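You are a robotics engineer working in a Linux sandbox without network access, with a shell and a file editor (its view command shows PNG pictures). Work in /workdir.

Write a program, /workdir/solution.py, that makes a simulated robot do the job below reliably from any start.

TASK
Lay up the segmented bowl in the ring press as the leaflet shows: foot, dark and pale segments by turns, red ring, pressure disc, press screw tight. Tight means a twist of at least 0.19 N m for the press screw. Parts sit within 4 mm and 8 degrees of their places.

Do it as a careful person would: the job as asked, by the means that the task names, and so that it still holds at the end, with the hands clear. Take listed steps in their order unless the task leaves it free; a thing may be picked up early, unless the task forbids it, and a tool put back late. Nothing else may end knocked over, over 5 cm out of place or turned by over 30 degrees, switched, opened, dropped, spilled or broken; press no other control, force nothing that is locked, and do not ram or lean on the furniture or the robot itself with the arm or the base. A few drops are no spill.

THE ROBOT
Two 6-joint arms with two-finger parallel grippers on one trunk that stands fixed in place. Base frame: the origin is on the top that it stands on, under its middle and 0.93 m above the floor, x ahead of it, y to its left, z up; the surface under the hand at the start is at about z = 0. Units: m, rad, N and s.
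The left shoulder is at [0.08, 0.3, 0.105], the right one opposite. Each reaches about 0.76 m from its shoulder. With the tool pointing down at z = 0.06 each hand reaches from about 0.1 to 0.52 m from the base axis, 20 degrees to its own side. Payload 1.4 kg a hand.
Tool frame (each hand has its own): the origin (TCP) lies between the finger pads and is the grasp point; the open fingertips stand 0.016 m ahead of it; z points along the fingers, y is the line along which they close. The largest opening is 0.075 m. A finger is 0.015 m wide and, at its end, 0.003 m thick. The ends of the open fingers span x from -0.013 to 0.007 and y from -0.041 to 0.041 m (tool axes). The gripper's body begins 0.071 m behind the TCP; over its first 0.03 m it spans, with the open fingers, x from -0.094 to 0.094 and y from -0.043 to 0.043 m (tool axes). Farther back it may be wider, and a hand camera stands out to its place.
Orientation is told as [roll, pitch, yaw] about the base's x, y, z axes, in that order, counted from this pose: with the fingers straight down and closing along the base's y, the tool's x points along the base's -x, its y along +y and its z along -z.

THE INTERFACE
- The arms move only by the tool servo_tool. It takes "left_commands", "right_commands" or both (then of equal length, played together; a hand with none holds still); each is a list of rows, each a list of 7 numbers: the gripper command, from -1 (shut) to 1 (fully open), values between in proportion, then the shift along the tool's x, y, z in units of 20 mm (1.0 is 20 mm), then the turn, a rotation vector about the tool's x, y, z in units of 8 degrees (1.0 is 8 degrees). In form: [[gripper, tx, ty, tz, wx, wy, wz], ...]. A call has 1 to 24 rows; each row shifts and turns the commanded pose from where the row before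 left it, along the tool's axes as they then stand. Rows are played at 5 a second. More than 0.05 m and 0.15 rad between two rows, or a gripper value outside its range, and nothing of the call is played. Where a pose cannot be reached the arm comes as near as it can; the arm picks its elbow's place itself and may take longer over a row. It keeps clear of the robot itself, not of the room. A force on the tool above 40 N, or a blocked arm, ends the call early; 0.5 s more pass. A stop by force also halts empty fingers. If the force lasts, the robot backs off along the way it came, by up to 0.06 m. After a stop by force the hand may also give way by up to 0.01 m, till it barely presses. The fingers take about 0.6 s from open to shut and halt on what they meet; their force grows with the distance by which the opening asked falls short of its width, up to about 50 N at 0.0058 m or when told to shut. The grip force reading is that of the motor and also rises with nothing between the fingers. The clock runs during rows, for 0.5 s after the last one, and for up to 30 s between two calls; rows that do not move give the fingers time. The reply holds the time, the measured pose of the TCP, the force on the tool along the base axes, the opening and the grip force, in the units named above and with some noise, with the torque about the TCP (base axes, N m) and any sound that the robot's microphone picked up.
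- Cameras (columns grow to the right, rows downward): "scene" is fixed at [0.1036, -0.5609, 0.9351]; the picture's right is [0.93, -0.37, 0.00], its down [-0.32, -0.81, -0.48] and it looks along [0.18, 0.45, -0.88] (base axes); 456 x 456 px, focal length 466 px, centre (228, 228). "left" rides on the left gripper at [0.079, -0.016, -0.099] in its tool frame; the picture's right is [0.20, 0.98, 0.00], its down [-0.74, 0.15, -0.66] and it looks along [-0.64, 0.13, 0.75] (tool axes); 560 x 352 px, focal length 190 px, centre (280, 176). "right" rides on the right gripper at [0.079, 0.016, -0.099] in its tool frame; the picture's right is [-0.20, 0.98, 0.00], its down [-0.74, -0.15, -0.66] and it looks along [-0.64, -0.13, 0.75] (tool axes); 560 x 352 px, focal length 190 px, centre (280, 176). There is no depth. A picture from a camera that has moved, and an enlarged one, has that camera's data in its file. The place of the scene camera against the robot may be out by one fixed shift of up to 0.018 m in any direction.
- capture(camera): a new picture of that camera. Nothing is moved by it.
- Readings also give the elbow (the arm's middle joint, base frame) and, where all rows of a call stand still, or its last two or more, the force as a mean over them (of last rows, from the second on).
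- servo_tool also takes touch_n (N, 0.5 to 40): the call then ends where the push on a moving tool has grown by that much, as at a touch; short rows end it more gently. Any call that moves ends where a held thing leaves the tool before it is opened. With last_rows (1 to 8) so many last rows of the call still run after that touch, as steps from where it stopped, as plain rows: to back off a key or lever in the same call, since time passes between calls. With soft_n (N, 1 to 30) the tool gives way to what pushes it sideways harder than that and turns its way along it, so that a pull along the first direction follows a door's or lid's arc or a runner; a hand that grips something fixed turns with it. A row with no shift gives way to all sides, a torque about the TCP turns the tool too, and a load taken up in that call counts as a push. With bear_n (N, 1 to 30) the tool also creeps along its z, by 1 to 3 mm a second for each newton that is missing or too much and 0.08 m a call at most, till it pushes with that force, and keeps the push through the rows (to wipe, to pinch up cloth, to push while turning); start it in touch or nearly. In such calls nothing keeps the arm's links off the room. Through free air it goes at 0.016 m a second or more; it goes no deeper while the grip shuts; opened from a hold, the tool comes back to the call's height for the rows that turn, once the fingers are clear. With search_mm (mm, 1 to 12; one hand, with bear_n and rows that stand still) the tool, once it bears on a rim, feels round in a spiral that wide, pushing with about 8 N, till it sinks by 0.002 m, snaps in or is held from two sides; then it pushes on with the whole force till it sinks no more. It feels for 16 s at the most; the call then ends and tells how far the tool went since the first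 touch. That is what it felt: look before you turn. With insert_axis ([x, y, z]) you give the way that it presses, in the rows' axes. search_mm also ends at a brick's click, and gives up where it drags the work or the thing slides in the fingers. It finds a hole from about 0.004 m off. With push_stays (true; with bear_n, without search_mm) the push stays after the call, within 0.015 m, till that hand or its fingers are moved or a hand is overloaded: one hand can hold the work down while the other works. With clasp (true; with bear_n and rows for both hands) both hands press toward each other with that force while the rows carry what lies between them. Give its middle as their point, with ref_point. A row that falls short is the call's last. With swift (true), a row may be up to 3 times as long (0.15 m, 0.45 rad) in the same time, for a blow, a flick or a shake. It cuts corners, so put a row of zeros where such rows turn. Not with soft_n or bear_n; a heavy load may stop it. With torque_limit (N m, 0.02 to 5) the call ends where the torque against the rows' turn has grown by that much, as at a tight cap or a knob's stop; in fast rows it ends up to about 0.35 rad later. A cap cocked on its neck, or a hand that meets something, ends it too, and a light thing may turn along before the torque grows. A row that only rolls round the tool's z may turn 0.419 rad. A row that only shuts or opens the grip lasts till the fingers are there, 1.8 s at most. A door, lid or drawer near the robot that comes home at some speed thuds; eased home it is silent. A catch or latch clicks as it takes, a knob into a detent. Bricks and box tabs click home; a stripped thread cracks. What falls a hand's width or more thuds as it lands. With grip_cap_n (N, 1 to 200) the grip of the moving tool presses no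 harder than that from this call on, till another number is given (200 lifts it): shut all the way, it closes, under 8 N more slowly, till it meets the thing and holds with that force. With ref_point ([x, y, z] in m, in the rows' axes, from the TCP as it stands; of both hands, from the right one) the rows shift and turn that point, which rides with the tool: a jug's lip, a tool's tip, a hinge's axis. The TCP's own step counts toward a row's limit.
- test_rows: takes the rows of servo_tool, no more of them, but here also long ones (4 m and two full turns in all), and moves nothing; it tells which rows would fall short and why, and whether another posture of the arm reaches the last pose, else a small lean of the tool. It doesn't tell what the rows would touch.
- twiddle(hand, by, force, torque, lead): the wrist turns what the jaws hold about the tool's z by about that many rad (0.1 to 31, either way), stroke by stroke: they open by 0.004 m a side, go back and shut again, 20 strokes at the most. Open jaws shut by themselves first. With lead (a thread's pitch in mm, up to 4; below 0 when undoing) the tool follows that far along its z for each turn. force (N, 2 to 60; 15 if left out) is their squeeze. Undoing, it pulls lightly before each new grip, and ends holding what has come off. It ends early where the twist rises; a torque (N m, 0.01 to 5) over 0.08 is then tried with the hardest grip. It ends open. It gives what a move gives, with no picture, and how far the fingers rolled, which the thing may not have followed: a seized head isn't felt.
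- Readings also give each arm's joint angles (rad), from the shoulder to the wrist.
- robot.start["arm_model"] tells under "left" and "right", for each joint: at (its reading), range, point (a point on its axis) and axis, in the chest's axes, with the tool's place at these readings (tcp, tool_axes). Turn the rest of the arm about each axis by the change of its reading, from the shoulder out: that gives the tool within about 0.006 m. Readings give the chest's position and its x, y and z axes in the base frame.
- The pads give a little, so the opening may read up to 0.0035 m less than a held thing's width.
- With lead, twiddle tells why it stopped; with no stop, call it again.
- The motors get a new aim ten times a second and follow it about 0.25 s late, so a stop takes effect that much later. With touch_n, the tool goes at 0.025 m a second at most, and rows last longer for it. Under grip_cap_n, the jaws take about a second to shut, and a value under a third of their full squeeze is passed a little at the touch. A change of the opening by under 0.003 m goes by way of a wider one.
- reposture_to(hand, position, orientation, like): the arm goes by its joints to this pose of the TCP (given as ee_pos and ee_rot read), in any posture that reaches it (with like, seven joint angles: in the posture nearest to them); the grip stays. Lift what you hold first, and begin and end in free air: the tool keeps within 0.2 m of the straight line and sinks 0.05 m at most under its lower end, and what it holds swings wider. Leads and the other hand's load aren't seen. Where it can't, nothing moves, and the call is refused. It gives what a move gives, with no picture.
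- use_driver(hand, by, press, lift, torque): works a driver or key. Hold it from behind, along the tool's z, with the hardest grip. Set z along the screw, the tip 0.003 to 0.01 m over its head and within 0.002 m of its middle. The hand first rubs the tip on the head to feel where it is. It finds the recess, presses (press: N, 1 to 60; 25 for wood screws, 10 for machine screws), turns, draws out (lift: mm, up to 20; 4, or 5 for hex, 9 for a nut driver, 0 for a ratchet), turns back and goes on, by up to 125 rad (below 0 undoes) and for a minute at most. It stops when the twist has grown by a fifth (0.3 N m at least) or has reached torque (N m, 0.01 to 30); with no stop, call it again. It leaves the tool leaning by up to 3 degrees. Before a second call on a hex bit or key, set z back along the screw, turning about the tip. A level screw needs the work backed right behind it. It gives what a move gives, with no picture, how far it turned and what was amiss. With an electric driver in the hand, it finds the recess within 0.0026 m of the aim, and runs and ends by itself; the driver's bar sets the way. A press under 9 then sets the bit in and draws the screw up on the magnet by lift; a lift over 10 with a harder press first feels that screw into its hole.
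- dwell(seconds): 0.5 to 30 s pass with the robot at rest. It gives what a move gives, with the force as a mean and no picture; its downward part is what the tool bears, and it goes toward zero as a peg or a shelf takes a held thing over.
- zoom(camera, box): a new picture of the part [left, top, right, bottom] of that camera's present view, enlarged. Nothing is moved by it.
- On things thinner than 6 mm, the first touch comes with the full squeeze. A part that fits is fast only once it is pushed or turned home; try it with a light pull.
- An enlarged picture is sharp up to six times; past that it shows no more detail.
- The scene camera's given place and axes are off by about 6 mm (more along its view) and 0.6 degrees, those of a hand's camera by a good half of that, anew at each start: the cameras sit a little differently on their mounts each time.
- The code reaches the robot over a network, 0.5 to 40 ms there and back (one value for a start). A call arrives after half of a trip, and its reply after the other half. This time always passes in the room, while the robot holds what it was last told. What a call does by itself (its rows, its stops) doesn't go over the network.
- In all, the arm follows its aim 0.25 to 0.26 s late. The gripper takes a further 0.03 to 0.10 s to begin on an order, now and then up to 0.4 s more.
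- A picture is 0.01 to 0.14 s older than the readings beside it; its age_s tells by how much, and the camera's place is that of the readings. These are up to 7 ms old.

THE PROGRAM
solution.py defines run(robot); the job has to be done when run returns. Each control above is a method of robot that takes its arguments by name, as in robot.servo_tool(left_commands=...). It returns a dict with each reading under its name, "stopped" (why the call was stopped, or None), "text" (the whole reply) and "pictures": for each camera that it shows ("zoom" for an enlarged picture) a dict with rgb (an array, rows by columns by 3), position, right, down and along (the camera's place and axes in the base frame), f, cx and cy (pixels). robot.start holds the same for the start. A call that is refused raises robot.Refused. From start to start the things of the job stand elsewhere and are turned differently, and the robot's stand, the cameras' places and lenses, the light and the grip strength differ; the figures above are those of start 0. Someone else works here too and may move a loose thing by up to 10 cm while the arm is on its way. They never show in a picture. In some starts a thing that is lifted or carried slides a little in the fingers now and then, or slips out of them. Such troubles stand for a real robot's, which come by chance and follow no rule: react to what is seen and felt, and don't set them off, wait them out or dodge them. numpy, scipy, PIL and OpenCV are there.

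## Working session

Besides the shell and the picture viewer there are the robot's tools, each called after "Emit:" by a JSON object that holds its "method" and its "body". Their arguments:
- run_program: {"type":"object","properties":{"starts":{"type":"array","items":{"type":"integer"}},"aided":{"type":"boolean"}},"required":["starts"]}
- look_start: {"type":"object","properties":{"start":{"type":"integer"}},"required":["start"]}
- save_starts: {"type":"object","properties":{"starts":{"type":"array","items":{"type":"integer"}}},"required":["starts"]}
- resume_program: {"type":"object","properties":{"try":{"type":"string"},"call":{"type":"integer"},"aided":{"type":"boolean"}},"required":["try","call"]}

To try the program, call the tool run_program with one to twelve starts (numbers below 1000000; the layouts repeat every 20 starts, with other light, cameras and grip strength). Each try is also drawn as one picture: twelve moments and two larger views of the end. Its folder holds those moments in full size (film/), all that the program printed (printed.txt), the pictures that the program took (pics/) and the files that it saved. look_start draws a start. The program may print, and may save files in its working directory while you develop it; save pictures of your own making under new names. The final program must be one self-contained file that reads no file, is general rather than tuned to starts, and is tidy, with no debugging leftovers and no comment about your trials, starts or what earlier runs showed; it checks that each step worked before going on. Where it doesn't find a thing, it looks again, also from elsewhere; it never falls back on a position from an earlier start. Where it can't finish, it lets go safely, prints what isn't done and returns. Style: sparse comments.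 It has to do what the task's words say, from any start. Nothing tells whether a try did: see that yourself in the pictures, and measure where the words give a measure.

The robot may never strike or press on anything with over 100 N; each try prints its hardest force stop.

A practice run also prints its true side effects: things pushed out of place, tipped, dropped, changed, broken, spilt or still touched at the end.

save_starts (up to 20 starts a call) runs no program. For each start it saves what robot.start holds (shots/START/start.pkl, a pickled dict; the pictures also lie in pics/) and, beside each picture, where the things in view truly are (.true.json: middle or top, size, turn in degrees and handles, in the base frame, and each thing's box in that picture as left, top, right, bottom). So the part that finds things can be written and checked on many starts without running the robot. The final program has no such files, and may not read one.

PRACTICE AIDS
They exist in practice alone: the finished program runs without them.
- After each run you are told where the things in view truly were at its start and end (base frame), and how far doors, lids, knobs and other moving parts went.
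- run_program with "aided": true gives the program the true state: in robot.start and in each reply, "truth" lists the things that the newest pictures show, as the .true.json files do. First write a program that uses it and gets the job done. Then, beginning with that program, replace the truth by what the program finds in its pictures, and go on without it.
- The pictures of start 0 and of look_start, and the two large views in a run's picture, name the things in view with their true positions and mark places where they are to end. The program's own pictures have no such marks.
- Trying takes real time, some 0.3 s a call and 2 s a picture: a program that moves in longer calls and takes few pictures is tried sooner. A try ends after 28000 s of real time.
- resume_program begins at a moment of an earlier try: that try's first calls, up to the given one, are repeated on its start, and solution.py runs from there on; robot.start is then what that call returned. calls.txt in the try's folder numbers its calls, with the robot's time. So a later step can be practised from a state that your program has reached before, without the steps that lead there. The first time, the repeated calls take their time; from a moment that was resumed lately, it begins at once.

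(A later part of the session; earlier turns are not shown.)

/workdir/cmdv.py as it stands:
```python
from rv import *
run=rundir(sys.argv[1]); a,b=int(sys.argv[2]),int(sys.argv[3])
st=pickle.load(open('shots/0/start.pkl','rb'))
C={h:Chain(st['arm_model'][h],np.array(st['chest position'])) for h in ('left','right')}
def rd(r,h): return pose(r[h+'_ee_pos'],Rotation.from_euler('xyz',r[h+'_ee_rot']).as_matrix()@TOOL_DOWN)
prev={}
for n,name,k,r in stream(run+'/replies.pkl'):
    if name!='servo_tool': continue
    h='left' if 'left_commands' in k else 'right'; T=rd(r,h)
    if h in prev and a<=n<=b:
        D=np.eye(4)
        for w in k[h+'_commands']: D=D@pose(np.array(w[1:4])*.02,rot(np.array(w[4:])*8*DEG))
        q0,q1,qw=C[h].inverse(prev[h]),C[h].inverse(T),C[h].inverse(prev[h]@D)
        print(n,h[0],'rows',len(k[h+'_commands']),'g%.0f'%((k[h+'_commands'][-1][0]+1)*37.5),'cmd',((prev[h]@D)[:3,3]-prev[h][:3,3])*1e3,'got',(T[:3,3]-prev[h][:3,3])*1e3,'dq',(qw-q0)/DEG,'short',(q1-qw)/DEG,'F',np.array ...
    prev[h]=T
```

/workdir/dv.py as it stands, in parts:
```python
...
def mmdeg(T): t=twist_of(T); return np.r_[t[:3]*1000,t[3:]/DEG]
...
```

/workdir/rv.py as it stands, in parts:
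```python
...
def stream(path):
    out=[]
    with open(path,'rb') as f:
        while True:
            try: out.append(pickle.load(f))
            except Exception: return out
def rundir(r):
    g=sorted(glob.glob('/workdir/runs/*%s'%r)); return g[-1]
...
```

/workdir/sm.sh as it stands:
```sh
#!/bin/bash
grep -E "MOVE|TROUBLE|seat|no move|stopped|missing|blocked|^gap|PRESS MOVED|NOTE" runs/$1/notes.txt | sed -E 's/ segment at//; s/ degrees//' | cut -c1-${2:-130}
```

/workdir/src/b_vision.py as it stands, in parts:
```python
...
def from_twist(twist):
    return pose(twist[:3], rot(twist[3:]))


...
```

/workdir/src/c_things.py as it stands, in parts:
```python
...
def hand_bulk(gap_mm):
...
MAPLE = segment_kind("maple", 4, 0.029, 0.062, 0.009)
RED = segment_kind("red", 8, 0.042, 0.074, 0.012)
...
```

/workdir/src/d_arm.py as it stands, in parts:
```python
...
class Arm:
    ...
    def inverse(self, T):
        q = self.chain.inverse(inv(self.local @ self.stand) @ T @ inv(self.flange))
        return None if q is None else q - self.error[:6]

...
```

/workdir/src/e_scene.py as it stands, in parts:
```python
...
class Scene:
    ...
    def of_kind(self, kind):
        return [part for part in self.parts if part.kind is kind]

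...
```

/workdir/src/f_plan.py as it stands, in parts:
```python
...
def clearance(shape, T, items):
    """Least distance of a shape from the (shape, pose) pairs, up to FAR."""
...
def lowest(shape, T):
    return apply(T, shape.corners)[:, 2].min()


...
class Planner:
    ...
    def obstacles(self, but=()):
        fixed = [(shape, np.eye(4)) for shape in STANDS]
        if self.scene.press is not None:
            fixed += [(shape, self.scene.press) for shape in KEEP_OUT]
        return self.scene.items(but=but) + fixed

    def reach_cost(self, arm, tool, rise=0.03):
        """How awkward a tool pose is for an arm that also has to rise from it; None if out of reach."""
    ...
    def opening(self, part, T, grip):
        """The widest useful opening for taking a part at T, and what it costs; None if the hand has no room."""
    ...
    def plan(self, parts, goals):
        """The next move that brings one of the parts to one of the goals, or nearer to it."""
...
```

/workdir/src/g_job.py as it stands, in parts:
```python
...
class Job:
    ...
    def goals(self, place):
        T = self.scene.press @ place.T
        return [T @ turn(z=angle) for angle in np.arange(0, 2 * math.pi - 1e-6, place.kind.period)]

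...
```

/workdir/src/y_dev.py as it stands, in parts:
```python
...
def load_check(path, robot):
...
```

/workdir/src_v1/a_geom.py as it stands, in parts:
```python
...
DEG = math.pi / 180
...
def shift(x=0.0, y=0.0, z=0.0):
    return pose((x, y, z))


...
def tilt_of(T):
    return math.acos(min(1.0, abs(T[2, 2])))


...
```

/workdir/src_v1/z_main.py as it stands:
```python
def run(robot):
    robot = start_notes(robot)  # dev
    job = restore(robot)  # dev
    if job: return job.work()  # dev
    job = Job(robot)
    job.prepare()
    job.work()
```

```bash
cd /workdir; for s in 4 5; do echo == $s; ./sm.sh 016_start$s | grep -v "^seat \[-\?[01]\.. -\?[01]\.. -\?[01]\.."; done; tail -22 runs/016_start4/notes.txt | cut -c1-150
```

```text
== 4
press [357.1 -7.3 42.0 0.0 0.0 0.8] missing () 20
MOVE 44.8 40 foot left [429.5 152.4 16.6 -0.4 -0.3 95.8] 52 1.89 False
seat [-0.5 -0.6 4.7 -0.6 0.2 -0.2] (-1.4 1.5 0.2)
MOVE 75.6 84 walnut 180 left [327.9 240.9 26.1 2.0 -4.9 89.1] 15 0.761 False
MOVE 95.7 110 maple 225 left [332.3 381.6 18.5 -12.6 -10.3 -66.2] 15 0.973 False
MOVE 121 145 walnut 270 left [398.1 240.3 22.8 -0.2 -0.9 -89.7] 16 1.77 False
MOVE 144 177 maple 315 left [345.6 163.8 24.2 0.3 1.0 2.1] 5 2.16 [246.6 104.1 24.2 0.0 0.0 -60.0]
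MOVE 160 200 maple 315 right [245.9 104.7 24.5 -0.9 -0.9 -59.3] 16 3.57 False
MOVE 183 244 walnut 0 left [211.4 383.3 19.2 -24.3 -10.8 -53.1] 6 1.79 False
TROUBLE the part lies otherwise than thought
MOVE 191 260 walnut 0 left [181.9 170.5 21.2 5.5 -17.4 -45.5] 3 2.65 [275.9 186.6 24.2 0.0 0.0 30.0]
MOVE 209 284 walnut 0 left [274.3 186.8 24.3 -1.2 -0.8 29.7] 6 3.41 False
MOVE 230 316 maple 45 left [432.8 365.3 26.8 -0.1 2.5 -101.7] 5 1.76 False
MOVE 252 344 walnut 90 left [206.7 395.8 18.1 -0.9 -127.3 127.0] 26 22.5 [255.9 73.4 31.6 -13.2 -49.2 142.9]
MOVE 272 365 walnut 90 right [260.2 85.7 23.4 -0.9 1.0 153.8] 6 6.01 False
MOVE 299 396 maple 135 left [170.2 251.0 16.8 7.7 91.2 28.3] 37 21.1 [252.6 65.1 32.1 -85.0 127.2 43.8]
TROUBLE the way is blocked
== 5
press [348.9 -214.6 42.0 0.0 0.0 -1.4] missing () 20
MOVE 57.6 48 foot right [454.7 -62.4 17.2 -1.1 0.2 157.6] 36 1.88 False
MOVE 82.5 71 walnut 180 right [226.8 -43.1 22.7 0.5 0.1 97.3] 5 0.531 False
MOVE 104 106 maple 225 right [347.5 -56.0 24.0 -1.2 -1.3 143.3] 15 0.669 False
MOVE 125 130 walnut 270 right [329.4 28.7 23.7 0.3 -0.6 -91.4] 15 0.875 False
MOVE 146 155 maple 315 right [330.1 110.9 26.7 -0.1 -0.2 -90.9] 16 1.68 False
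MOVE 166 179 walnut 0 right [399.6 33.4 24.1 0.6 -0.2 -90.8] 15 2.04 False
seat [-0.5 2.4 6.7 0.3 0.1 -0.1] (0.7 0.2 6.1)
MOVE 195 232 maple 45 right [198.1 52.0 26.5 3.1 -27.6 -28.8] 4 1.33 False
TROUBLE the part lies otherwise than thought
MOVE 198 247 maple 45 right [189.4 54.4 17.5 32.7 -7.4 -152.6] 13 4.62 False
TROUBLE no room for the fingers
MOVE 200 260 maple 45 left [380.3 209.5 13.6 0.6 -0.4 -98.0] 5 1.66 [244.1 -53.4 24.2 0.0 0.0 -30.0]
MOVE 222 290 maple 45 right [243.2 -51.8 24.9 -0.9 -1.7 -29.9] 5 2.63 False
MOVE 247 316 walnut 90 left [234.3 190.1 16.3 -15.6 13.3 137.8] 14 1.66 [255.9 -13.4 24.2 0.0 0.0 30.0]
MOVE 266 335 walnut 90 right [254.7 -12.1 25.7 0.9 -1.3 29.9] 5 2.59 False
MOVE 291 375 maple 135 left [191.2 51.0 19.2 35.7 -5.7 -150.1] 6 5.84 [244.1 26.6 24.2 0.0 0.0 -30.0]
MOVE 313 396 maple 135 right [243.9 27.6 23.7 -0.8 -1.6 -30.5] 5 6.68 False
MOVE 338 449 red 202.5 right [160.2 -580.4 21.7 -3.7 -11.2 46.6] 15 0.573 False
MOVE 364 506 red 247.5 right [265.6 -356.9 21.1 0.3 0.5 159.3] 15 0.577 False
MOVE 384 551 red 292.5 right [157.6 -372.7 11.1 -0.5 -0.9 49.4] 15 1.12 False
MOVE 412 584 red 337.5 right [160.5 -464.9 15.4 17.2 -0.1 -127.7] 14 1.77 False
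MOVE 433 609 red 22.5 right [342.4 -422.9 23.3 0.3 -0.0 -1.9] 5 0.816 False
MOVE 454 635 red 67.5 right [340.3 -488.4 22.9 -0.1 -0.2 -1.7] 5 0.722 False
MOVE 475 660 red 112.5 right [343.9 -357.8 23.5 -0.1 -0.7 -1.7] 5 0.65 False
MOVE 496 686 red 157.5 right [282.8 -605.1 17.8 24.8 1.6 -10.6] 6 1.82 False
MOVE 522 716 pressure disc right [474.5 -428.5 37.8 2.8 -4.2 1.0] 163 0.933 False
MOVE 544 742 press screw right [485.0 43.5 112.1 -0.1 -0.2 27.9] 1 2 False
TROUBLE the press cannot be made out
press off [-0.3 -0.4 -0.3 0.0 0.1 0.0]
   laid 393 foot 0.662 71 [0.3 0.0 -0.5 -0.7 -0.0 0.9]
   laid 393 walnut segment at 180 degrees 0.673 43 [0.3 -0.2 -1.0 0.3 0.5 -0.2]
   laid 393 maple segment at 225 degrees 0.752 49 [0.9 -0.1 -0.0 0.1 0.3 0.2]
   laid 393 walnut segment at 270 degrees 0.616 59 [2.2 -0.5 -0.3 -0.1 -0.3 0.4]
   laid 393 maple segment at 315 degrees 0.653 64 [0.7 -0.4 -0.3 0.7 -0.1 0.6]
   laid 393 walnut segment at 0 degrees 0.618 42 [-1.5 -2.4 1.5 -0.4 -1.5 -2.8]
   laid 393 maple segment at 45 degrees 0.612 51 [-0.9 -0.5 0.6 -0.3 -1.0 -0.5]
   laid 393 walnut segment at 90 degrees 0.769 76 [-0.8 0.4 -0.6 0.9 1.1 0.3]
CHECKPOINT 8 call 392 t 299 cpu 28.2
MOVE 299 396 maple segment at 135 degrees left [170.2 251.0 16.8 7.7 91.2 28.3] 37 21.1 [252.6 65.1 32.1 -85.0 127.2 43.8]
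route 0 0.00314 (0.0211 0.03)
route 0 0.002 (0.03 0.0149)
found 401 maple [592.9 246.5 14.1 -92.2 16.4 -8.1] 0.535 0
found 401 maple [540.8 228.6 20.0 -29.6 92.4 68.3] 0.423 0
near 403 0.717 0.982 [-0.3 -0.1 0.1 -0.6 0.2 0.3]
near 405 0.623 0.979 [-0.2 0.3 -0.0 0.1 -0.6 -0.2]
grasp off [-0.0 0.4 0.1 -0.2 -0.2 -0.0]
hold 409 0.772 1 [-0.4 0.4 0.5 0.8 0.5 2.4] gap 0.0243
in hand [-0.4 0.4 0.5 0.8 0.5 2.4]
route 0.3 -0.0197 (0.0203 0.0199)
TROUBLE the way is blocked
```

```bash
cd /workdir; cat > t21.py <<'E'
from rv import *
class R:
    def test_rows(s,**k): return {'text':''}
run=rundir(sys.argv[1]); job=load_check(sorted(glob.glob(run+'/check*.pkl'))[-1],R()); P=job.planner
pl=next(p for p in job.places if p.part is None)
for p in job.scene.parts:
    if p.goal is None and p.kind is not RED or p.goal is None and pl.kind is RED: print(p.kind.name,mmdeg(p.T),'%.2f'%p.score,'tilt %.0f'%(tilt_of(p.T)/DEG))
loose=[p for p in job.scene.of_kind(pl.kind) if p.goal is None]
for part in loose:
  for a in job.arms:
    for i,g in enumerate(pl.kind.grips):
        T=part.T@g.G; c=P.reach_cost(a,T)
        if c is not None: print(a.side,i,'%.1f'%c,'low %.1f'%((lowest(hand_bulk(40),T)-lowest(part.kind.shape,part.T))*1e3),[(j,round(clearance(hand_bulk(40),T,[o])*1000)) for j,o in enumerate(P.obstacles([part])) if clearance(hand_bulk(40),T,[o])<0.01],P.opening(part,part.T,g))
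m=P.plan(loose,job.goals(pl)); print(m and m.cost)
print([r['text'][:230] for n,name,k,r in stream(run+'/replies.pkl')[-20:] if name=='test_rows'][:4])
E
python t21.py 016_start0; python t21.py 016_start3;  grep -A14 "MOVE 426" runs/016_start0/notes.txt | tail -3; awk '/MOVE 426/,/seat/' runs/016_start0/notes.txt | grep -E "steer|tries|seat"
```

```text
red [ 172.5 -296.3   10.8   -1.5    0.    43.7] 0.84 tilt 1
block [488.2 251.3  35.8  -0.1   1.    0.6] 0.72 tilt 1
screw [486.2 246.8 112.   -4.6   1.9  29.3] 0.56 tilt 5
maple [348.3 -72.9  24.1   2.2  33.6 176.7] 0.57 tilt 22
screw [569.7 506.1  36.9  32.6  84.9   7. ] 0.49 tilt 89
disc [ 487.1 -224.    36.7    0.1   -0.1    0.3] 0.56 tilt 0
right 0 1.0 low 12.9 [] (0.04499999999999999, np.float64(0.3261216741240413))
right 1 0.9 low 12.9 [(24, 6)] (0.04499999999999999, np.float64(0.5579776712034223))
right 2 0.8 low 12.8 [(24, -3)] None
right 3 0.8 low 12.8 [(24, -6)] None
right 4 0.8 low 12.8 [(24, -6)] None
right 5 0.8 low 12.9 [(24, -6)] None
right 6 0.8 low 12.8 [(24, -3)] None
right 7 0.8 low 12.8 [(24, -10)] None
right 8 0.9 low 12.8 [(24, -17)] None
right 9 0.9 low 12.8 [(24, -19)] None
right 10 0.9 low 12.7 [(24, -24)] None
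right 11 0.8 low 12.7 [(24, -24)] None
right 12 0.8 low 12.8 [(24, -24)] None
right 13 1.4 low 12.8 [(24, -25)] None
4.906853216846679
["right hand would fall short: row 8 (row 8: the arm would meet the robot's body; short by 0.003 m and 0.0 rad; no clear posture reaches the last pose from here; it does with the tool turned by [-0.244, 0.035, 0.087] rad about the b", "right hand would fall short: row 8 (row 8: the arm would meet the robot's body; short by 0.018 m and 0.035 rad; no clear posture reaches the last pose from here; it does with the tool turned by [-0.175, 0.192, 0.0] rad about the b"]
disc [ 483.2 -317.    34.5    2.6   -2.6   -0. ] 0.64 tilt 4
maple [ 324.8  263.3   24.1    0.6   -1.  -161.3] 0.81 tilt 1
block [486.  151.7  37.1  -0.4  -0.1   0.1] 0.71 tilt 0
screw [514.5  45.3  35.4  54.5  55.4 -21.2] 0.52 tilt 77
walnut [189.2 221.7  21.1  24.9 -28.6 -78.6] 0.76 tilt 35
left 0 0.4 low 9.8 [(21, 6)] (0.046, np.float64(0.5758181364576449))
left 1 0.4 low 10.0 [(21, -7)] None
left 2 0.3 low 10.2 [(21, -21)] None
left 3 0.4 low 10.4 [(21, -27)] None
left 4 0.4 low 9.5 [(21, -28)] None
left 5 0.5 low 9.7 [(21, -27)] None
left 6 0.6 low 9.8 [(21, -29)] None
left 7 0.8 low 10.0 [(21, -25)] None
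left 11 2.2 low 10.5 [(21, -44)] None
7.563092212576812
["left hand would fall short: row 8 (row 8: the arm would meet the robot's body; short by 0.014 m and 0.035 rad; no clear posture reaches the last pose from here; it does with the tool turned by [-0.087, 0.227, 0.087] rad about the "]
press 652 (0.569 0.886 114)
press off [-1.0 1.0 -0.6 -0.4 -0.2 -0.1]
steer [-0.5 0.3 -1.6 -0.6 0.0 0.1]
steer [-0.5 0.3 -1.6 -0.6 0.0 0.1]
   tries 0 [-0.5 0.3 -1.6 -0.6 0.0 0.1]
steer [-2.5 -2.3 -1.9 -1.0 0.2 0.3]
   tries 1 [0.4 0.5 -0.6 -0.1 0.0 0.0]
steer [-0.6 -1.1 1.4 0.5 -0.5 -0.3]
   tries 1 [0.1 0.2 -0.1 0.2 0.1 0.1]
seat [-0.9 -3.2 -0.3 -0.3 -0.6 0.1] (2.7 1.7 0.3)
```

```bash
cd /workdir; python cmdv.py 016_start4 404 412 | cut -c1-250; python - <<'E'
from rv import *
for n,name,k,r in stream('runs/016_start4/replies.pkl')[-4:]:
    if name=='servo_tool': print(n,r['text'][:330].replace('\n','|'),np.array(r['left_joint angles'])/DEG)
class R:
    def test_rows(s,**k): return {'text':''}
job=load_check('runs/016_start4/check08.pkl',R()); a=job.arms[0]
T=from_twist(np.r_[np.array([252.6,65.1,32.1])/1e3,np.array([-85.0,127.2,43.8])*DEG]); g=MAPLE.grips[37]
print(a.inverse(shift(z=.04)@T@g.G)/DEG, a.error[:6]/DEG)
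E
```

```text
405 l rows 1 g38 cmd [ 0.7 -0.3  1.8] got [ 0.3 -0.2  0.4] dq [ 0.3 -1.6  0.3 -0.1  0.3  0.2] short [-0.   0.3  0.2 -0.3 -0.   0.2] F [ 1. -0.  0.] 
406 l rows 1 g0 cmd [0. 0. 0.] got [ 0.2 -0.2  0.6] dq [0. 0. 0. 0. 0. 0.] short [ 0.2 -0.3  0.   0.   0.1  0.1] F [ 1.  1. -0.] 
407 l rows 4 g0 cmd [ 1.9  0.  33.8] got [ 0.7  1.2 30.9] dq [-0.4 -1.8 -6.9  8.1 -0.1 -0.6] short [-0.1  0.1  0.6 -0.4  0.1  0.1] F [-1. -1. -1.] 
409 l rows 14 g0 cmd [  66.5 -175.6   11.9] got [  7.5 -37.3  71.1] dq [-12.2  19.    2.6 -48.5 -44.4  80.4] short [ 10.5 -50.2  -2.4  40.2  36.8 -66. ] F [0. 2. 0.] 
410 l rows 22 g0 cmd [-44.  127.8  85.9] got [-17.4  33.   17.4] dq [-157.    44.8   -4.    72.9   -9.3  114.1] short [ 176.1  -62.9    5.   -65.    26.5 -126. ] F [0. 0. 0.] 
407 t: 310.2|left_ee_pos: [0.1797, 0.2513, 0.0725]|left_ee_rot: [0.022, -0.045, -1.363]|left_ft_force: [-0.8, -0.7, -0.9]|left_torque: [-0.05, -0.01, 0.01]|left_finger_gap: 0.0243|left_grasp_force: 56.5|left_joint angles: [0.602, -0.492, 0.0, 2.395, 1.19, 1.555, -0.759]|left_elbow: [-0.0268, 0.3577, 0.3383]|right_ee_pos: [0.2469, -0 [ 34.5 -28.2   0.  137.2  68.2  89.1 -43.5]
409 t: 312.1|left_ee_pos: [0.1872, 0.214, 0.1436]|left_ee_rot: [0.305, -0.691, -1.25]|left_ft_force: [0.4, 1.9, 0.3]|left_torque: [0.06, 0.04, -0.07]|left_finger_gap: 0.0243|left_grasp_force: 57.1|left_joint angles: [0.576, -1.035, 0.0, 2.4, 1.045, 1.426, -0.506]|left_elbow: [-0.1123, 0.4141, 0.2398]|left hand out of reach, approach [ 33.  -59.3   0.  137.5  59.9  81.7 -29. ]
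410 t: 314.2|left_ee_pos: [0.1698, 0.247, 0.161]|left_ee_rot: [0.756, -0.551, -1.775]|left_ft_force: [0.1, 0.1, 0.2]|left_torque: [-0.03, -0.01, -0.05]|left_finger_gap: 0.0242|left_grasp_force: 57.2|left_joint angles: [0.911, -1.349, 0.0, 2.417, 1.182, 1.726, -0.716]|left_elbow: [-0.0856, 0.4861, 0.1613]|left hand out of reach, appr [ 52.2 -77.3   0.  138.5  67.7  98.9 -41. ]
[ 21.7  -7.3 137.1  22.9  42.6  33.2] [-1.   1.3 -0.3  2.1 -1.3 -0.8]
```

```bash
cd /workdir; wc -l src/*.py; cat build.py; cat src/z_main.py; cat src/y_dev.py; ls runs | tail -20
```

```text
  140 src/a_geom.py
  331 src/b_vision.py
  205 src/c_things.py
  220 src/d_arm.py
  273 src/e_scene.py
  203 src/f_plan.py
  436 src/g_job.py
   64 src/y_dev.py
    9 src/z_main.py
 1881 total
import glob,sys,re
final='final' in sys.argv
parts=[]
for f in sorted(glob.glob('/workdir/src/[a-z]_*.py')):
    if final and 'y_dev' in f: continue
    s=open(f).read()
    if final: s=''.join(l for l in s.splitlines(True) if not l.rstrip().endswith('# dev'))
    parts.append(s.strip('\n')+'\n')
s='\n\n'.join(parts)
for a in sys.argv[1:]:
    if a.endswith('.pkl'): s=s.replace('RESUME = None','RESUME = %r'%('/workdir/runs/'+a))
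compile(s,'solution.py','exec'); open('/workdir/solution.py','w').write(s); print(len(s.splitlines()),'lines')
def run(robot):
    robot = start_notes(robot)  # dev
    job = restore(robot)  # dev
    if not job:
        job = Job(robot)
        job.prepare()
    try:
        job.work()
    except Stop: pass
import os, pickle, time
_NOTES = None
_RECORDS = []
def millis(T):
    t = twist_of(T)
    return "[" + " ".join("%.1f" % v for v in np.r_[t[:3] * 1000, t[3:] / DEG]) + "]"
def _fmt(a):
    if isinstance(a, (float, np.floating)): return "%.3g" % a
    if isinstance(a, (tuple, list, np.ndarray)): return "(" + " ".join(_fmt(x) for x in a) + ")"
    return str(a)
def note(*a):
    if _NOTES is not None:
        _NOTES.write(" ".join(_fmt(x) for x in a) + "\n"); _NOTES.flush()
def record(view, scene):
    r = dict(gap=round(abs(view.hand[0][0].hulls[0][0][1]) * 2000), n=getattr(view, "number", 0), camera=view.camera, cast=view.cast, press=scene.press, hand=view.hand and view.hand[0][1],
             parts=[(p.kind.name, p.T, p.seen is view, p.score) for p in scene.parts])
    if _NOTES is not None and _NOTES is not sys.stdout:
        with open("records.pkl", "ab") as f: pickle.dump(r, f)
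import sys
class Counting:
    def __init__(self, robot):
        self._r, self.count, self.start, self.Refused, self.t = robot, 0, robot.start, robot.Refused, 0
    def __getattr__(self, name):
        f = getattr(self._r, name)
        def call(**k):
            r = f(**k); self.count += 1; self.t = r.get("t", self.t)
            with open("replies.pkl", "ab") as fh:
                pickle.dump((self.count, name, k, {a: b for a, b in r.items() if a != "pictures"}), fh)
            return r
        return call
RESUME = None
def start_notes(robot):
    global _NOTES
    _NOTES = open("notes.txt", "w")
    return Counting(robot)
class _Pick(pickle.Pickler):
    def persistent_id(self, o):
        if isinstance(o, Kind): return ("kind", o.name)
        if isinstance(o, Grip): return ("grip", next((k.name, k.grips.index(o)) for k in KINDS if o in k.grips))
        if isinstance(o, Counting): return ("robot", 0)
        if isinstance(o, View): return ("view", 0)
        if isinstance(o, type) and o.__name__ in ("Job", "Arm", "Scene", "Planner", "Place", "Part", "Chain"): return ("class", o.__name__)
def checkpoint(job, n=None):
    if _NOTES is None or _NOTES is sys.stdout: return
    n = n or sum(p.part is not None for p in job.places)
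    note("CHECKPOINT", n, "call", job.robot.count, "t", job.robot.t, "cpu", time.process_time())
    with open("check%02d.pkl" % n, "wb") as f:
        _Pick(f).dump((job, job.robot.start))
def load_check(path, robot):
    class U(pickle.Unpickler):
        def persistent_load(self, i):
            if i[0] == "kind": return next(k for k in KINDS if k.name == i[1])
            if i[0] == "grip": return next(k for k in KINDS if k.name == i[1][0]).grips[i[1][1]]
            if i[0] == "class": return globals()[i[1]]
            return robot if i[0] == "robot" else None
    job, start = U(open(path, "rb")).load()
    robot.start = start
    fresh = lay_up()
    for old, new in zip(job.places, fresh): old.T = new.T
    job.places += fresh[len(job.places):]
    return job
def restore(robot):
    return load_check(RESUME, robot) if RESUME else None
class Stop(Exception): pass
007_start16
007_start19
007_start3
007_start6
008_start0
009_start0
009_start16
010_start0
011_start0
012_start3
013_start0
014_start0
015_start0
015_start3
015_start4
015_start5
016_start0
016_start3
016_start4
016_start5
```

```bash
cd /workdir; cat src/a_geom.py src/c_things.py
```

```text
"""Lays up a segmented bowl in the ring press, guided by the hand cameras."""
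import functools
import itertools
import math

import cv2
import numpy as np
from scipy.spatial import ConvexHull
from scipy.spatial.transform import Rotation

DEG = math.pi / 180
UP = np.array([0.0, 0.0, 1.0])
TOOL_DOWN = np.diag([-1.0, 1.0, -1.0])


# ---------------------------------------------------------------- poses

def rot(vec):
    return cv2.Rodrigues(np.asarray(vec, float))[0]


def rotvec(R):
    return Rotation.from_matrix(R[:3, :3]).as_rotvec()


def pose(pos=(0, 0, 0), R=None):
    T = np.eye(4)
    T[:3, 3] = pos
    if R is not None:
        T[:3, :3] = R
    return T


def turn(x=0.0, y=0.0, z=0.0):
    return pose(R=rot((x, y, z)))


def shift(x=0.0, y=0.0, z=0.0):
    return pose((x, y, z))


def inv(T):
    return pose(-T[:3, :3].T @ T[:3, 3], T[:3, :3].T)


def apply(T, points):
    return np.asarray(points, float) @ T[:3, :3].T + T[:3, 3]


def unit(v):
    v = np.asarray(v, float)
    return v / (np.linalg.norm(v, axis=-1, keepdims=True) + 1e-12)


def norm(v):
    return float(np.linalg.norm(v))


def wrap(angle, period=2 * math.pi):
    return (angle + period / 2) % period - period / 2


def yaw_of(T):
    return math.atan2(T[1, 0] - T[0, 1], T[0, 0] + T[1, 1])


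def tilt_of(T):
    return math.acos(min(1.0, abs(T[2, 2])))


def blend(A, B, s):
    return pose(A[:3, 3] + s * (B[:3, 3] - A[:3, 3]), A[:3, :3] @ rot(s * rotvec(inv(A) @ B)))


# ---------------------------------------------------------------- kinematics

class Chain:
    """Closed-form kinematics of one arm, measured from the robot's arm model.

    Joints: swing, shoulder, elbow, wrist pitch, wrist lean, roll.
    """

    def __init__(self, model, chest):
        keep = [0, 1, 3, 4, 5, 6]
        at = np.array(model["at"])[keep]
        point = np.array(model["point"])[keep] + chest
        axis = np.array(model["axis"])[keep]
        self.low, self.high = np.array(model["range"])[keep].T
        self.side = -np.sign(axis[0, 2])
        self.base = np.array([point[0, 0], point[0, 1], point[1, 2]])
        self.offset = norm(point[1, :2] - point[0, :2])
        self.upper, self.fore = norm(point[2] - point[1]), norm(point[3] - point[2])
        self.bend = math.asin((point[3, 2] - point[2, 2]) / self.fore) + at[1] + at[2]
        wrist = point[5] + axis[5] * ((point[4] - point[5]) @ axis[5])
        self.neck = norm(wrist - point[3])
        self.tool = np.array(model["tool_axes"]) @ (np.array(model["tcp"]) + chest - wrist)

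    def frames(self, q):
        """Tool pose, with a point on and the direction of each joint's axis."""
        Z = rot((0, 0, -self.side * q[0]))
        out, across = Z[:, 0], Z[:, 1]
        shoulder = self.base + self.offset * out
        elbow = shoulder + self.upper * (math.sin(q[1]) * out + math.cos(q[1]) * UP)
        rise = self.bend - q[1] - q[2]
        knuckle = elbow + self.fore * (math.cos(rise) * out + math.sin(rise) * UP)
        P = Z @ rot((0, q[1] + q[2] + q[3] - math.pi, 0))
        wrist = knuckle - self.neck * P[:, 2]
        L = P @ rot((self.side * (q[4] - math.pi / 2), 0, 0))
        R = L @ rot((0, 0, self.side * q[5])) @ TOOL_DOWN
        points = np.array([self.base, shoulder, elbow, knuckle, wrist, wrist])
        axes = np.array([-self.side * UP, across, across, across, self.side * P[:, 0], self.side * L[:, 2]])
        return pose(wrist + R @ self.tool, R), points, axes

    def forward(self, q):
        return self.frames(q)[0]

    def inverse(self, T):
        """Joint angles for a tool pose (joint limits not applied), or None."""
        wrist = T[:3, 3] - T[:3, :3] @ self.tool - self.base
        swing = math.atan2(wrist[1], wrist[0])
        M = rot((0, 0, -swing)) @ T[:3, :3] @ TOOL_DOWN
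        pitch = math.atan2(M[0, 2], M[2, 2])
        lean = -math.asin(max(-1.0, min(1.0, M[1, 2])))
        roll = math.atan2(M[1, 0], M[1, 1])
        r = math.hypot(wrist[0], wrist[1]) - self.offset + self.neck * math.sin(pitch)
        h = wrist[2] + self.neck * math.cos(pitch)
        span = math.hypot(r, h)
        c = (self.upper ** 2 + span ** 2 - self.fore ** 2) / (2 * self.upper * span)
        if abs(c) > 0.995:
            return None
        a = math.atan2(h, r) + math.acos(c)
        rise = math.atan2(h - self.upper * math.sin(a), r - self.upper * math.cos(a))
        shoulder = math.pi / 2 - a
        elbow = self.bend - shoulder - rise
        return np.array([-self.side * swing, shoulder, elbow, pitch + math.pi - shoulder - elbow,
                         math.pi / 2 + self.side * lean, self.side * roll])

    def margin(self, q):
        """Distance in rad to the nearest joint limit."""
        return -1.0 if q is None else float(min((q - self.low).min(), (self.high - q).min()))
# ---------------------------------------------------------------- the things

MAT_TOP = 0.012
PRESS_TOP = 0.042
COURSE = 0.025
FOOT_THICK = 0.012
PLATE, HUB = 0.010, 0.024
SCREW_LENGTH = 0.108
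TIP = 0.0143
OPEN = 0.075


def press_shape():
    """Origin in the middle of the base's top, x toward a flat of the fence."""
    shape = Shape("fence", 0.003)
    shape.prism(ngon(0.09156, 32, 0.096), -0.018, 0, bottom=False, walls=False, tinted=False)
    inner, crest, outer = ngon(0.0625, 8), ngon(0.064, 8), ngon(0.0698, 8)
    shape.loop(outer, 0.0068)
    for i in range(8):
        out = np.r_[unit(outer[i] + outer[i - 1]), 0]
        for line, z, faces in ((outer, 0, (out, -UP)), (inner, 0, (-out, -UP)),
                               (inner, 0.005, (-out, UP - out)), (crest, 0.0068, (UP, UP - out))):
            shape.edge((*line[i - 1], z), (*line[i], z), *faces)
        shape.solid(np.array([(*line[j], z) for j in (i - 1, i) for line, z in
                              ((inner, 0), (inner, 0.005), (crest, 0.0068), (outer, 0.0068), (outer, 0))]))
        pin = unit(outer[i]) * 0.0784
        shape.prism(ngon(0.004, 16) + pin, 0, 0.030, smooth=True, top=False, bottom=False, tinted=False)
        shape.loop(ngon(0.0035, 8) + pin, 0.0312, tinted=False)
    shape.prism(ngon(0.0089, 16), 0, 0.0048, smooth=True, tinted=False)
    shape.loop(ngon(0.00535, 16), 0.0048, outward=-1, tinted=False)
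    return shape


def segment_shape(material, inner, outer):
    """Origin in the middle, y outward. The edges are eased a little."""
    half = (outer - inner) / 2 - 0.00016
    short, long = (apothem * math.tan(22.5 * DEG) - 0.0004 for apothem in (inner, outer))
    outline = np.array([(-short, -half), (short, -half), (long, half), (-long, half)])
    return Shape(material).prism(outline, 0.00035 - COURSE / 2, COURSE / 2 - 0.00035)


def bored_shape(material, outline, height, bore):
    shape = Shape(material).prism(outline, -height / 2, height / 2)
    shape.loop(ngon(bore, 16), height / 2, outward=-1, tinted=False)
    return shape


def disc_shape():
    """Origin in the middle of the hub."""
    shape = Shape("hub", 0.004).prism(ngon(0.020, 24), -HUB / 2, HUB / 2, smooth=True)
    shape.loop(ngon(0.0053, 12), HUB / 2, outward=-1, tinted=False)
    shape.prism(ngon(0.0678, 48), -HUB / 2 - PLATE, -HUB / 2, bottom=False, walls=False, tinted=False)
    return shape


def screw_shape():
    """Origin in the middle of the knob, z from the tip to the knob, x toward a lobe."""
    angle = np.arange(72) * 5 * DEG
    star = (0.0218 + 0.0027 * np.cos(6 * angle))[:, None] * np.c_[np.cos(angle), np.sin(angle)]
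    shape = Shape("black").prism(star, -0.007, 0.007, smooth=True)
    shape.prism(ngon(0.011, 16), -0.019, -0.007, smooth=True, top=False)
    shape.step = 0.004
    shape.prism(ngon(0.0042, 16), 0.007 - SCREW_LENGTH, -0.019, smooth=True, top=False, tinted=False)
    return shape


@functools.cache
def hand_shape(gap_mm):
    """Fingers, gripper body, wrist and camera in the tool frame."""
    shape = Shape("black", 0.0015)
    sections = [(TIP, -0.0064, 0.0061, 0.0026), (-0.0153, -0.0275, 0.0083, 0.0062),
                (-0.040, -0.045, 0.0094, 0.0154), (-0.071, -0.067, 0.011, 0.034)]
    for side in (1, -1):
        pad, out = np.array([0, side * gap_mm / 2000, 0]), np.array([0.0, side, 0])
        rings = [box((back, front), (0, side * thick), (z,)) + pad for z, back, front, thick in sections]
        for low, high in zip(rings, rings[1:]):
            shape.solid(np.vstack([low, high]))
        shape.edge(rings[0][2], rings[0][0], -out, UP)
        shape.edge(rings[0][0], pad + (-0.0379, 0, -0.03), -out, (-0.8, 0, 0.6))
        shape.edge(rings[0][3], rings[1][3], (1, 0, 0), out + 0.3 * UP)
        shape.edge(rings[1][3], rings[2][3], (1, 0, 0), out + (-0.3, 0, 0.8))
    return shape


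@functools.cache
def hand_bulk(gap_mm):
    shape = Shape()
    for hull in hand_shape(gap_mm).hulls:
        shape.solid(hull)
    shape.solid(np.vstack([box((-0.045, 0.009), (-gap_mm / 2000 - 0.012, gap_mm / 2000 + 0.012), (-0.032,)),
                           box((-0.096, 0.011), (-0.046, 0.046), (-0.064, -0.101))]))
    shape.solid(box((-0.09, 0.0), (-0.048, 0.048), (-0.22, -0.101)))
    shape.solid(np.vstack([box((0.064, 0.1), (-0.034, 0.034), (-0.122, -0.082)), box((0,), (-0.02, 0.02), (-0.14, -0.11))]))
    return shape


def grip_from_above(top, depth, yaw, pitch):
    """Tool pose whose fingers reach `depth` below the height `top`, centred on the z axis."""
    R = rot((0, 0, yaw)) @ rot((0, -pitch, 0)) @ TOOL_DOWN
    front = np.array([(0.0061, 0, TIP), (0.0083, 0, -0.0153)]) @ R.T
    back = np.array([(-0.0064, 0, TIP), (-0.0379, 0, -0.03)]) @ R.T
    level = min(front[0, 2], back[0, 2]) + depth
    middle = sum(a + (b - a) * (level - a[2]) / (b[2] - a[2]) for a, b in (front, back)) / 2
    return pose(top * UP - middle, R)


class Grip:
    """A way to hold a part: the tool's pose in the part's frame, the width held, and how awkward it is.

    A grip with `rests` cannot finish the job; it serves to set the part down turned like one of them.
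    """

    def __init__(self, G, width, cost, rests=()):
        self.G, self.width, self.cost, self.rests = G, width, cost, rests


def grips_from_above(top, depth, width, yaws, pitches):
    return [Grip(grip_from_above(top, depth, yaw * DEG, pitch * DEG), width, ((pitch - 8) / 22) ** 2)
            for yaw in yaws for pitch in pitches]


def grips_on_edge(shape):
    """Grips across a segment that stands on a side, to lean it until it falls flat."""
    grips = []
    for way in (0, 180, 112.5, -112.5):
        stand = turn(z=-way * DEG) @ turn(x=90 * DEG)
        top = (shape.corners @ stand[:3, 2]).max()
        rests = [(turn(x=lean * DEG) @ inv(stand))[:3, :3] for lean in (52, -52)]
        for grip in grips_from_above(top, 0.012 if way % 180 == 0 else 0.022, COURSE, (0, 180), (-16, 0, 16, 32)):
            grips.append(Grip(stand @ grip.G, COURSE, grip.cost, rests))
    return grips


class Kind:
    """A kind of part: its shape, the ways it may lie and the ways to hold it.

    `lying` lists rotations from upright with the height of what the part then rests on.
    """

    def __init__(self, name, shape, count, period, lying, grips=(), two_sided=False):
        self.name, self.shape, self.count, self.period = name, shape, count, period * DEG
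        self.grips, self.two_sided = list(grips), two_sided
        self.body = Shape().solid(shape.hulls[0])
        self.rotations = np.array([R for R, _ in lying])
        self.heights = np.array([ground - (shape.corners @ R[2]).min() for R, ground in lying])
        self.tilts = np.arccos(np.clip(self.rotations[:, 2, 2], -1, 1))
        self.rests = [np.eye(3)]
        self.lift = self.rise = 0.03


def headings(R, ground, span, step):
    return [(rot((0, 0, yaw * DEG)) @ R, ground) for yaw in range(0, span, step)]


def flat_or_tilted(period):
    lying = headings(np.eye(3), MAT_TOP, period, 15)
    for tilt, way in itertools.product((18, 36), range(0, period, 45)):
        axis = np.array([math.cos(way * DEG), math.sin(way * DEG), 0])
        lying += headings(rot(axis * tilt * DEG), 0.002, 360, 15)
    return lying


def segment_kind(name, count, inner, outer, depth):
    lying = flat_or_tilted(360)
    for way in (0, 112.5):
        lying += headings(rot((-90 * DEG, 0, 0)) @ rot((0, 0, way * DEG)), MAT_TOP / 2, 360, 15)
    shape = segment_shape(name, inner, outer)
    grips = grips_from_above(COURSE / 2, depth, outer - inner, (0, 180), range(-32, 41, 8)) + grips_on_edge(shape)
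    return Kind(name, shape, count, 360, lying, grips, two_sided=True)


def screw_kind():
    shape = screw_shape()
    lying = headings(np.eye(3), MAT_TOP + 0.002, 60, 15)
    rests = [rot((0, 79 * DEG, 0)) @ rot((0, 0, roll * DEG)) for roll in range(0, 360, 30)]
    for R in rests[:2]:
        lying += headings(R, MAT_TOP, 360, 15)
    grips = []
    for yaw, pitch in itertools.product(range(0, 360, 15), (32, 40, 48, 56, 70, 85)):
        G = turn(z=yaw * DEG) @ turn(y=-pitch * DEG) @ pose(R=TOOL_DOWN) @ shift(0.005, 0, 0.002)
        askew = abs(wrap(yaw, 60))
        grips.append(Grip(G, 0.044 + 0.005 * askew / 30, ((pitch - 38) / 16) ** 2 + askew / 30, rests[1::2] * (pitch > 60)))
    kind = Kind("screw", shape, 1, 15, lying, grips)
    kind.rests, kind.lift, kind.rise = rests[1::2], 0.065, 0.1
    return kind


PRESS = press_shape()
# Round the press: the leaflet behind it and the clutter at both ends of the table.
KEEP_OUT = [Shape().solid(np.array([(x, y, z) for y in (-0.25, 0.25) for x, z in
                                    ((0.225, -0.05), (0.29, 0.2), (0.33, 0.2), (0.33, -0.05))]))]
KEEP_OUT += [Shape().solid(box((-0.25, 0.25), (0.6 * side, 0.63 * side), (-0.05, 0.2))) for side in (1, -1)]
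STANDS = [Shape().solid(box((-0.08, 0.04), (-0.06, 0.06), (0, 0.4)))]
STANDS += [Shape().solid(slab(ngon(0.03, 8) + (0.08, 0.3 * side), 0, 0.13)) for side in (1, -1)]
WALNUT = segment_kind("walnut", 4, 0.029, 0.062, 0.009)
MAPLE = segment_kind("maple", 4, 0.029, 0.062, 0.009)
RED = segment_kind("red", 8, 0.042, 0.074, 0.012)
FOOT = Kind("foot", bored_shape("foot", ngon(0.0284, 8), FOOT_THICK - 0.0004, 0.0093), 1, 45, flat_or_tilted(45),
            grips_from_above(FOOT_THICK / 2, 0.009, 0.057, range(0, 360, 45), range(-24, 33, 8)), two_sided=True)
DISC = Kind("disc", disc_shape(), 1, 15, [(np.eye(3), MAT_TOP)],
            grips_from_above(HUB / 2, 0.016, 0.040, range(0, 360, 15), range(-8, 41, 8)))
BLOCK = Kind("block", bored_shape("maple", ngon(0.0198, 4), 0.0496, 0.0055), 1, 90,
             headings(np.eye(3), MAT_TOP, 90, 15))
SCREW = screw_kind()
KINDS = [FOOT, WALNUT, MAPLE, RED, DISC, BLOCK, SCREW]
```

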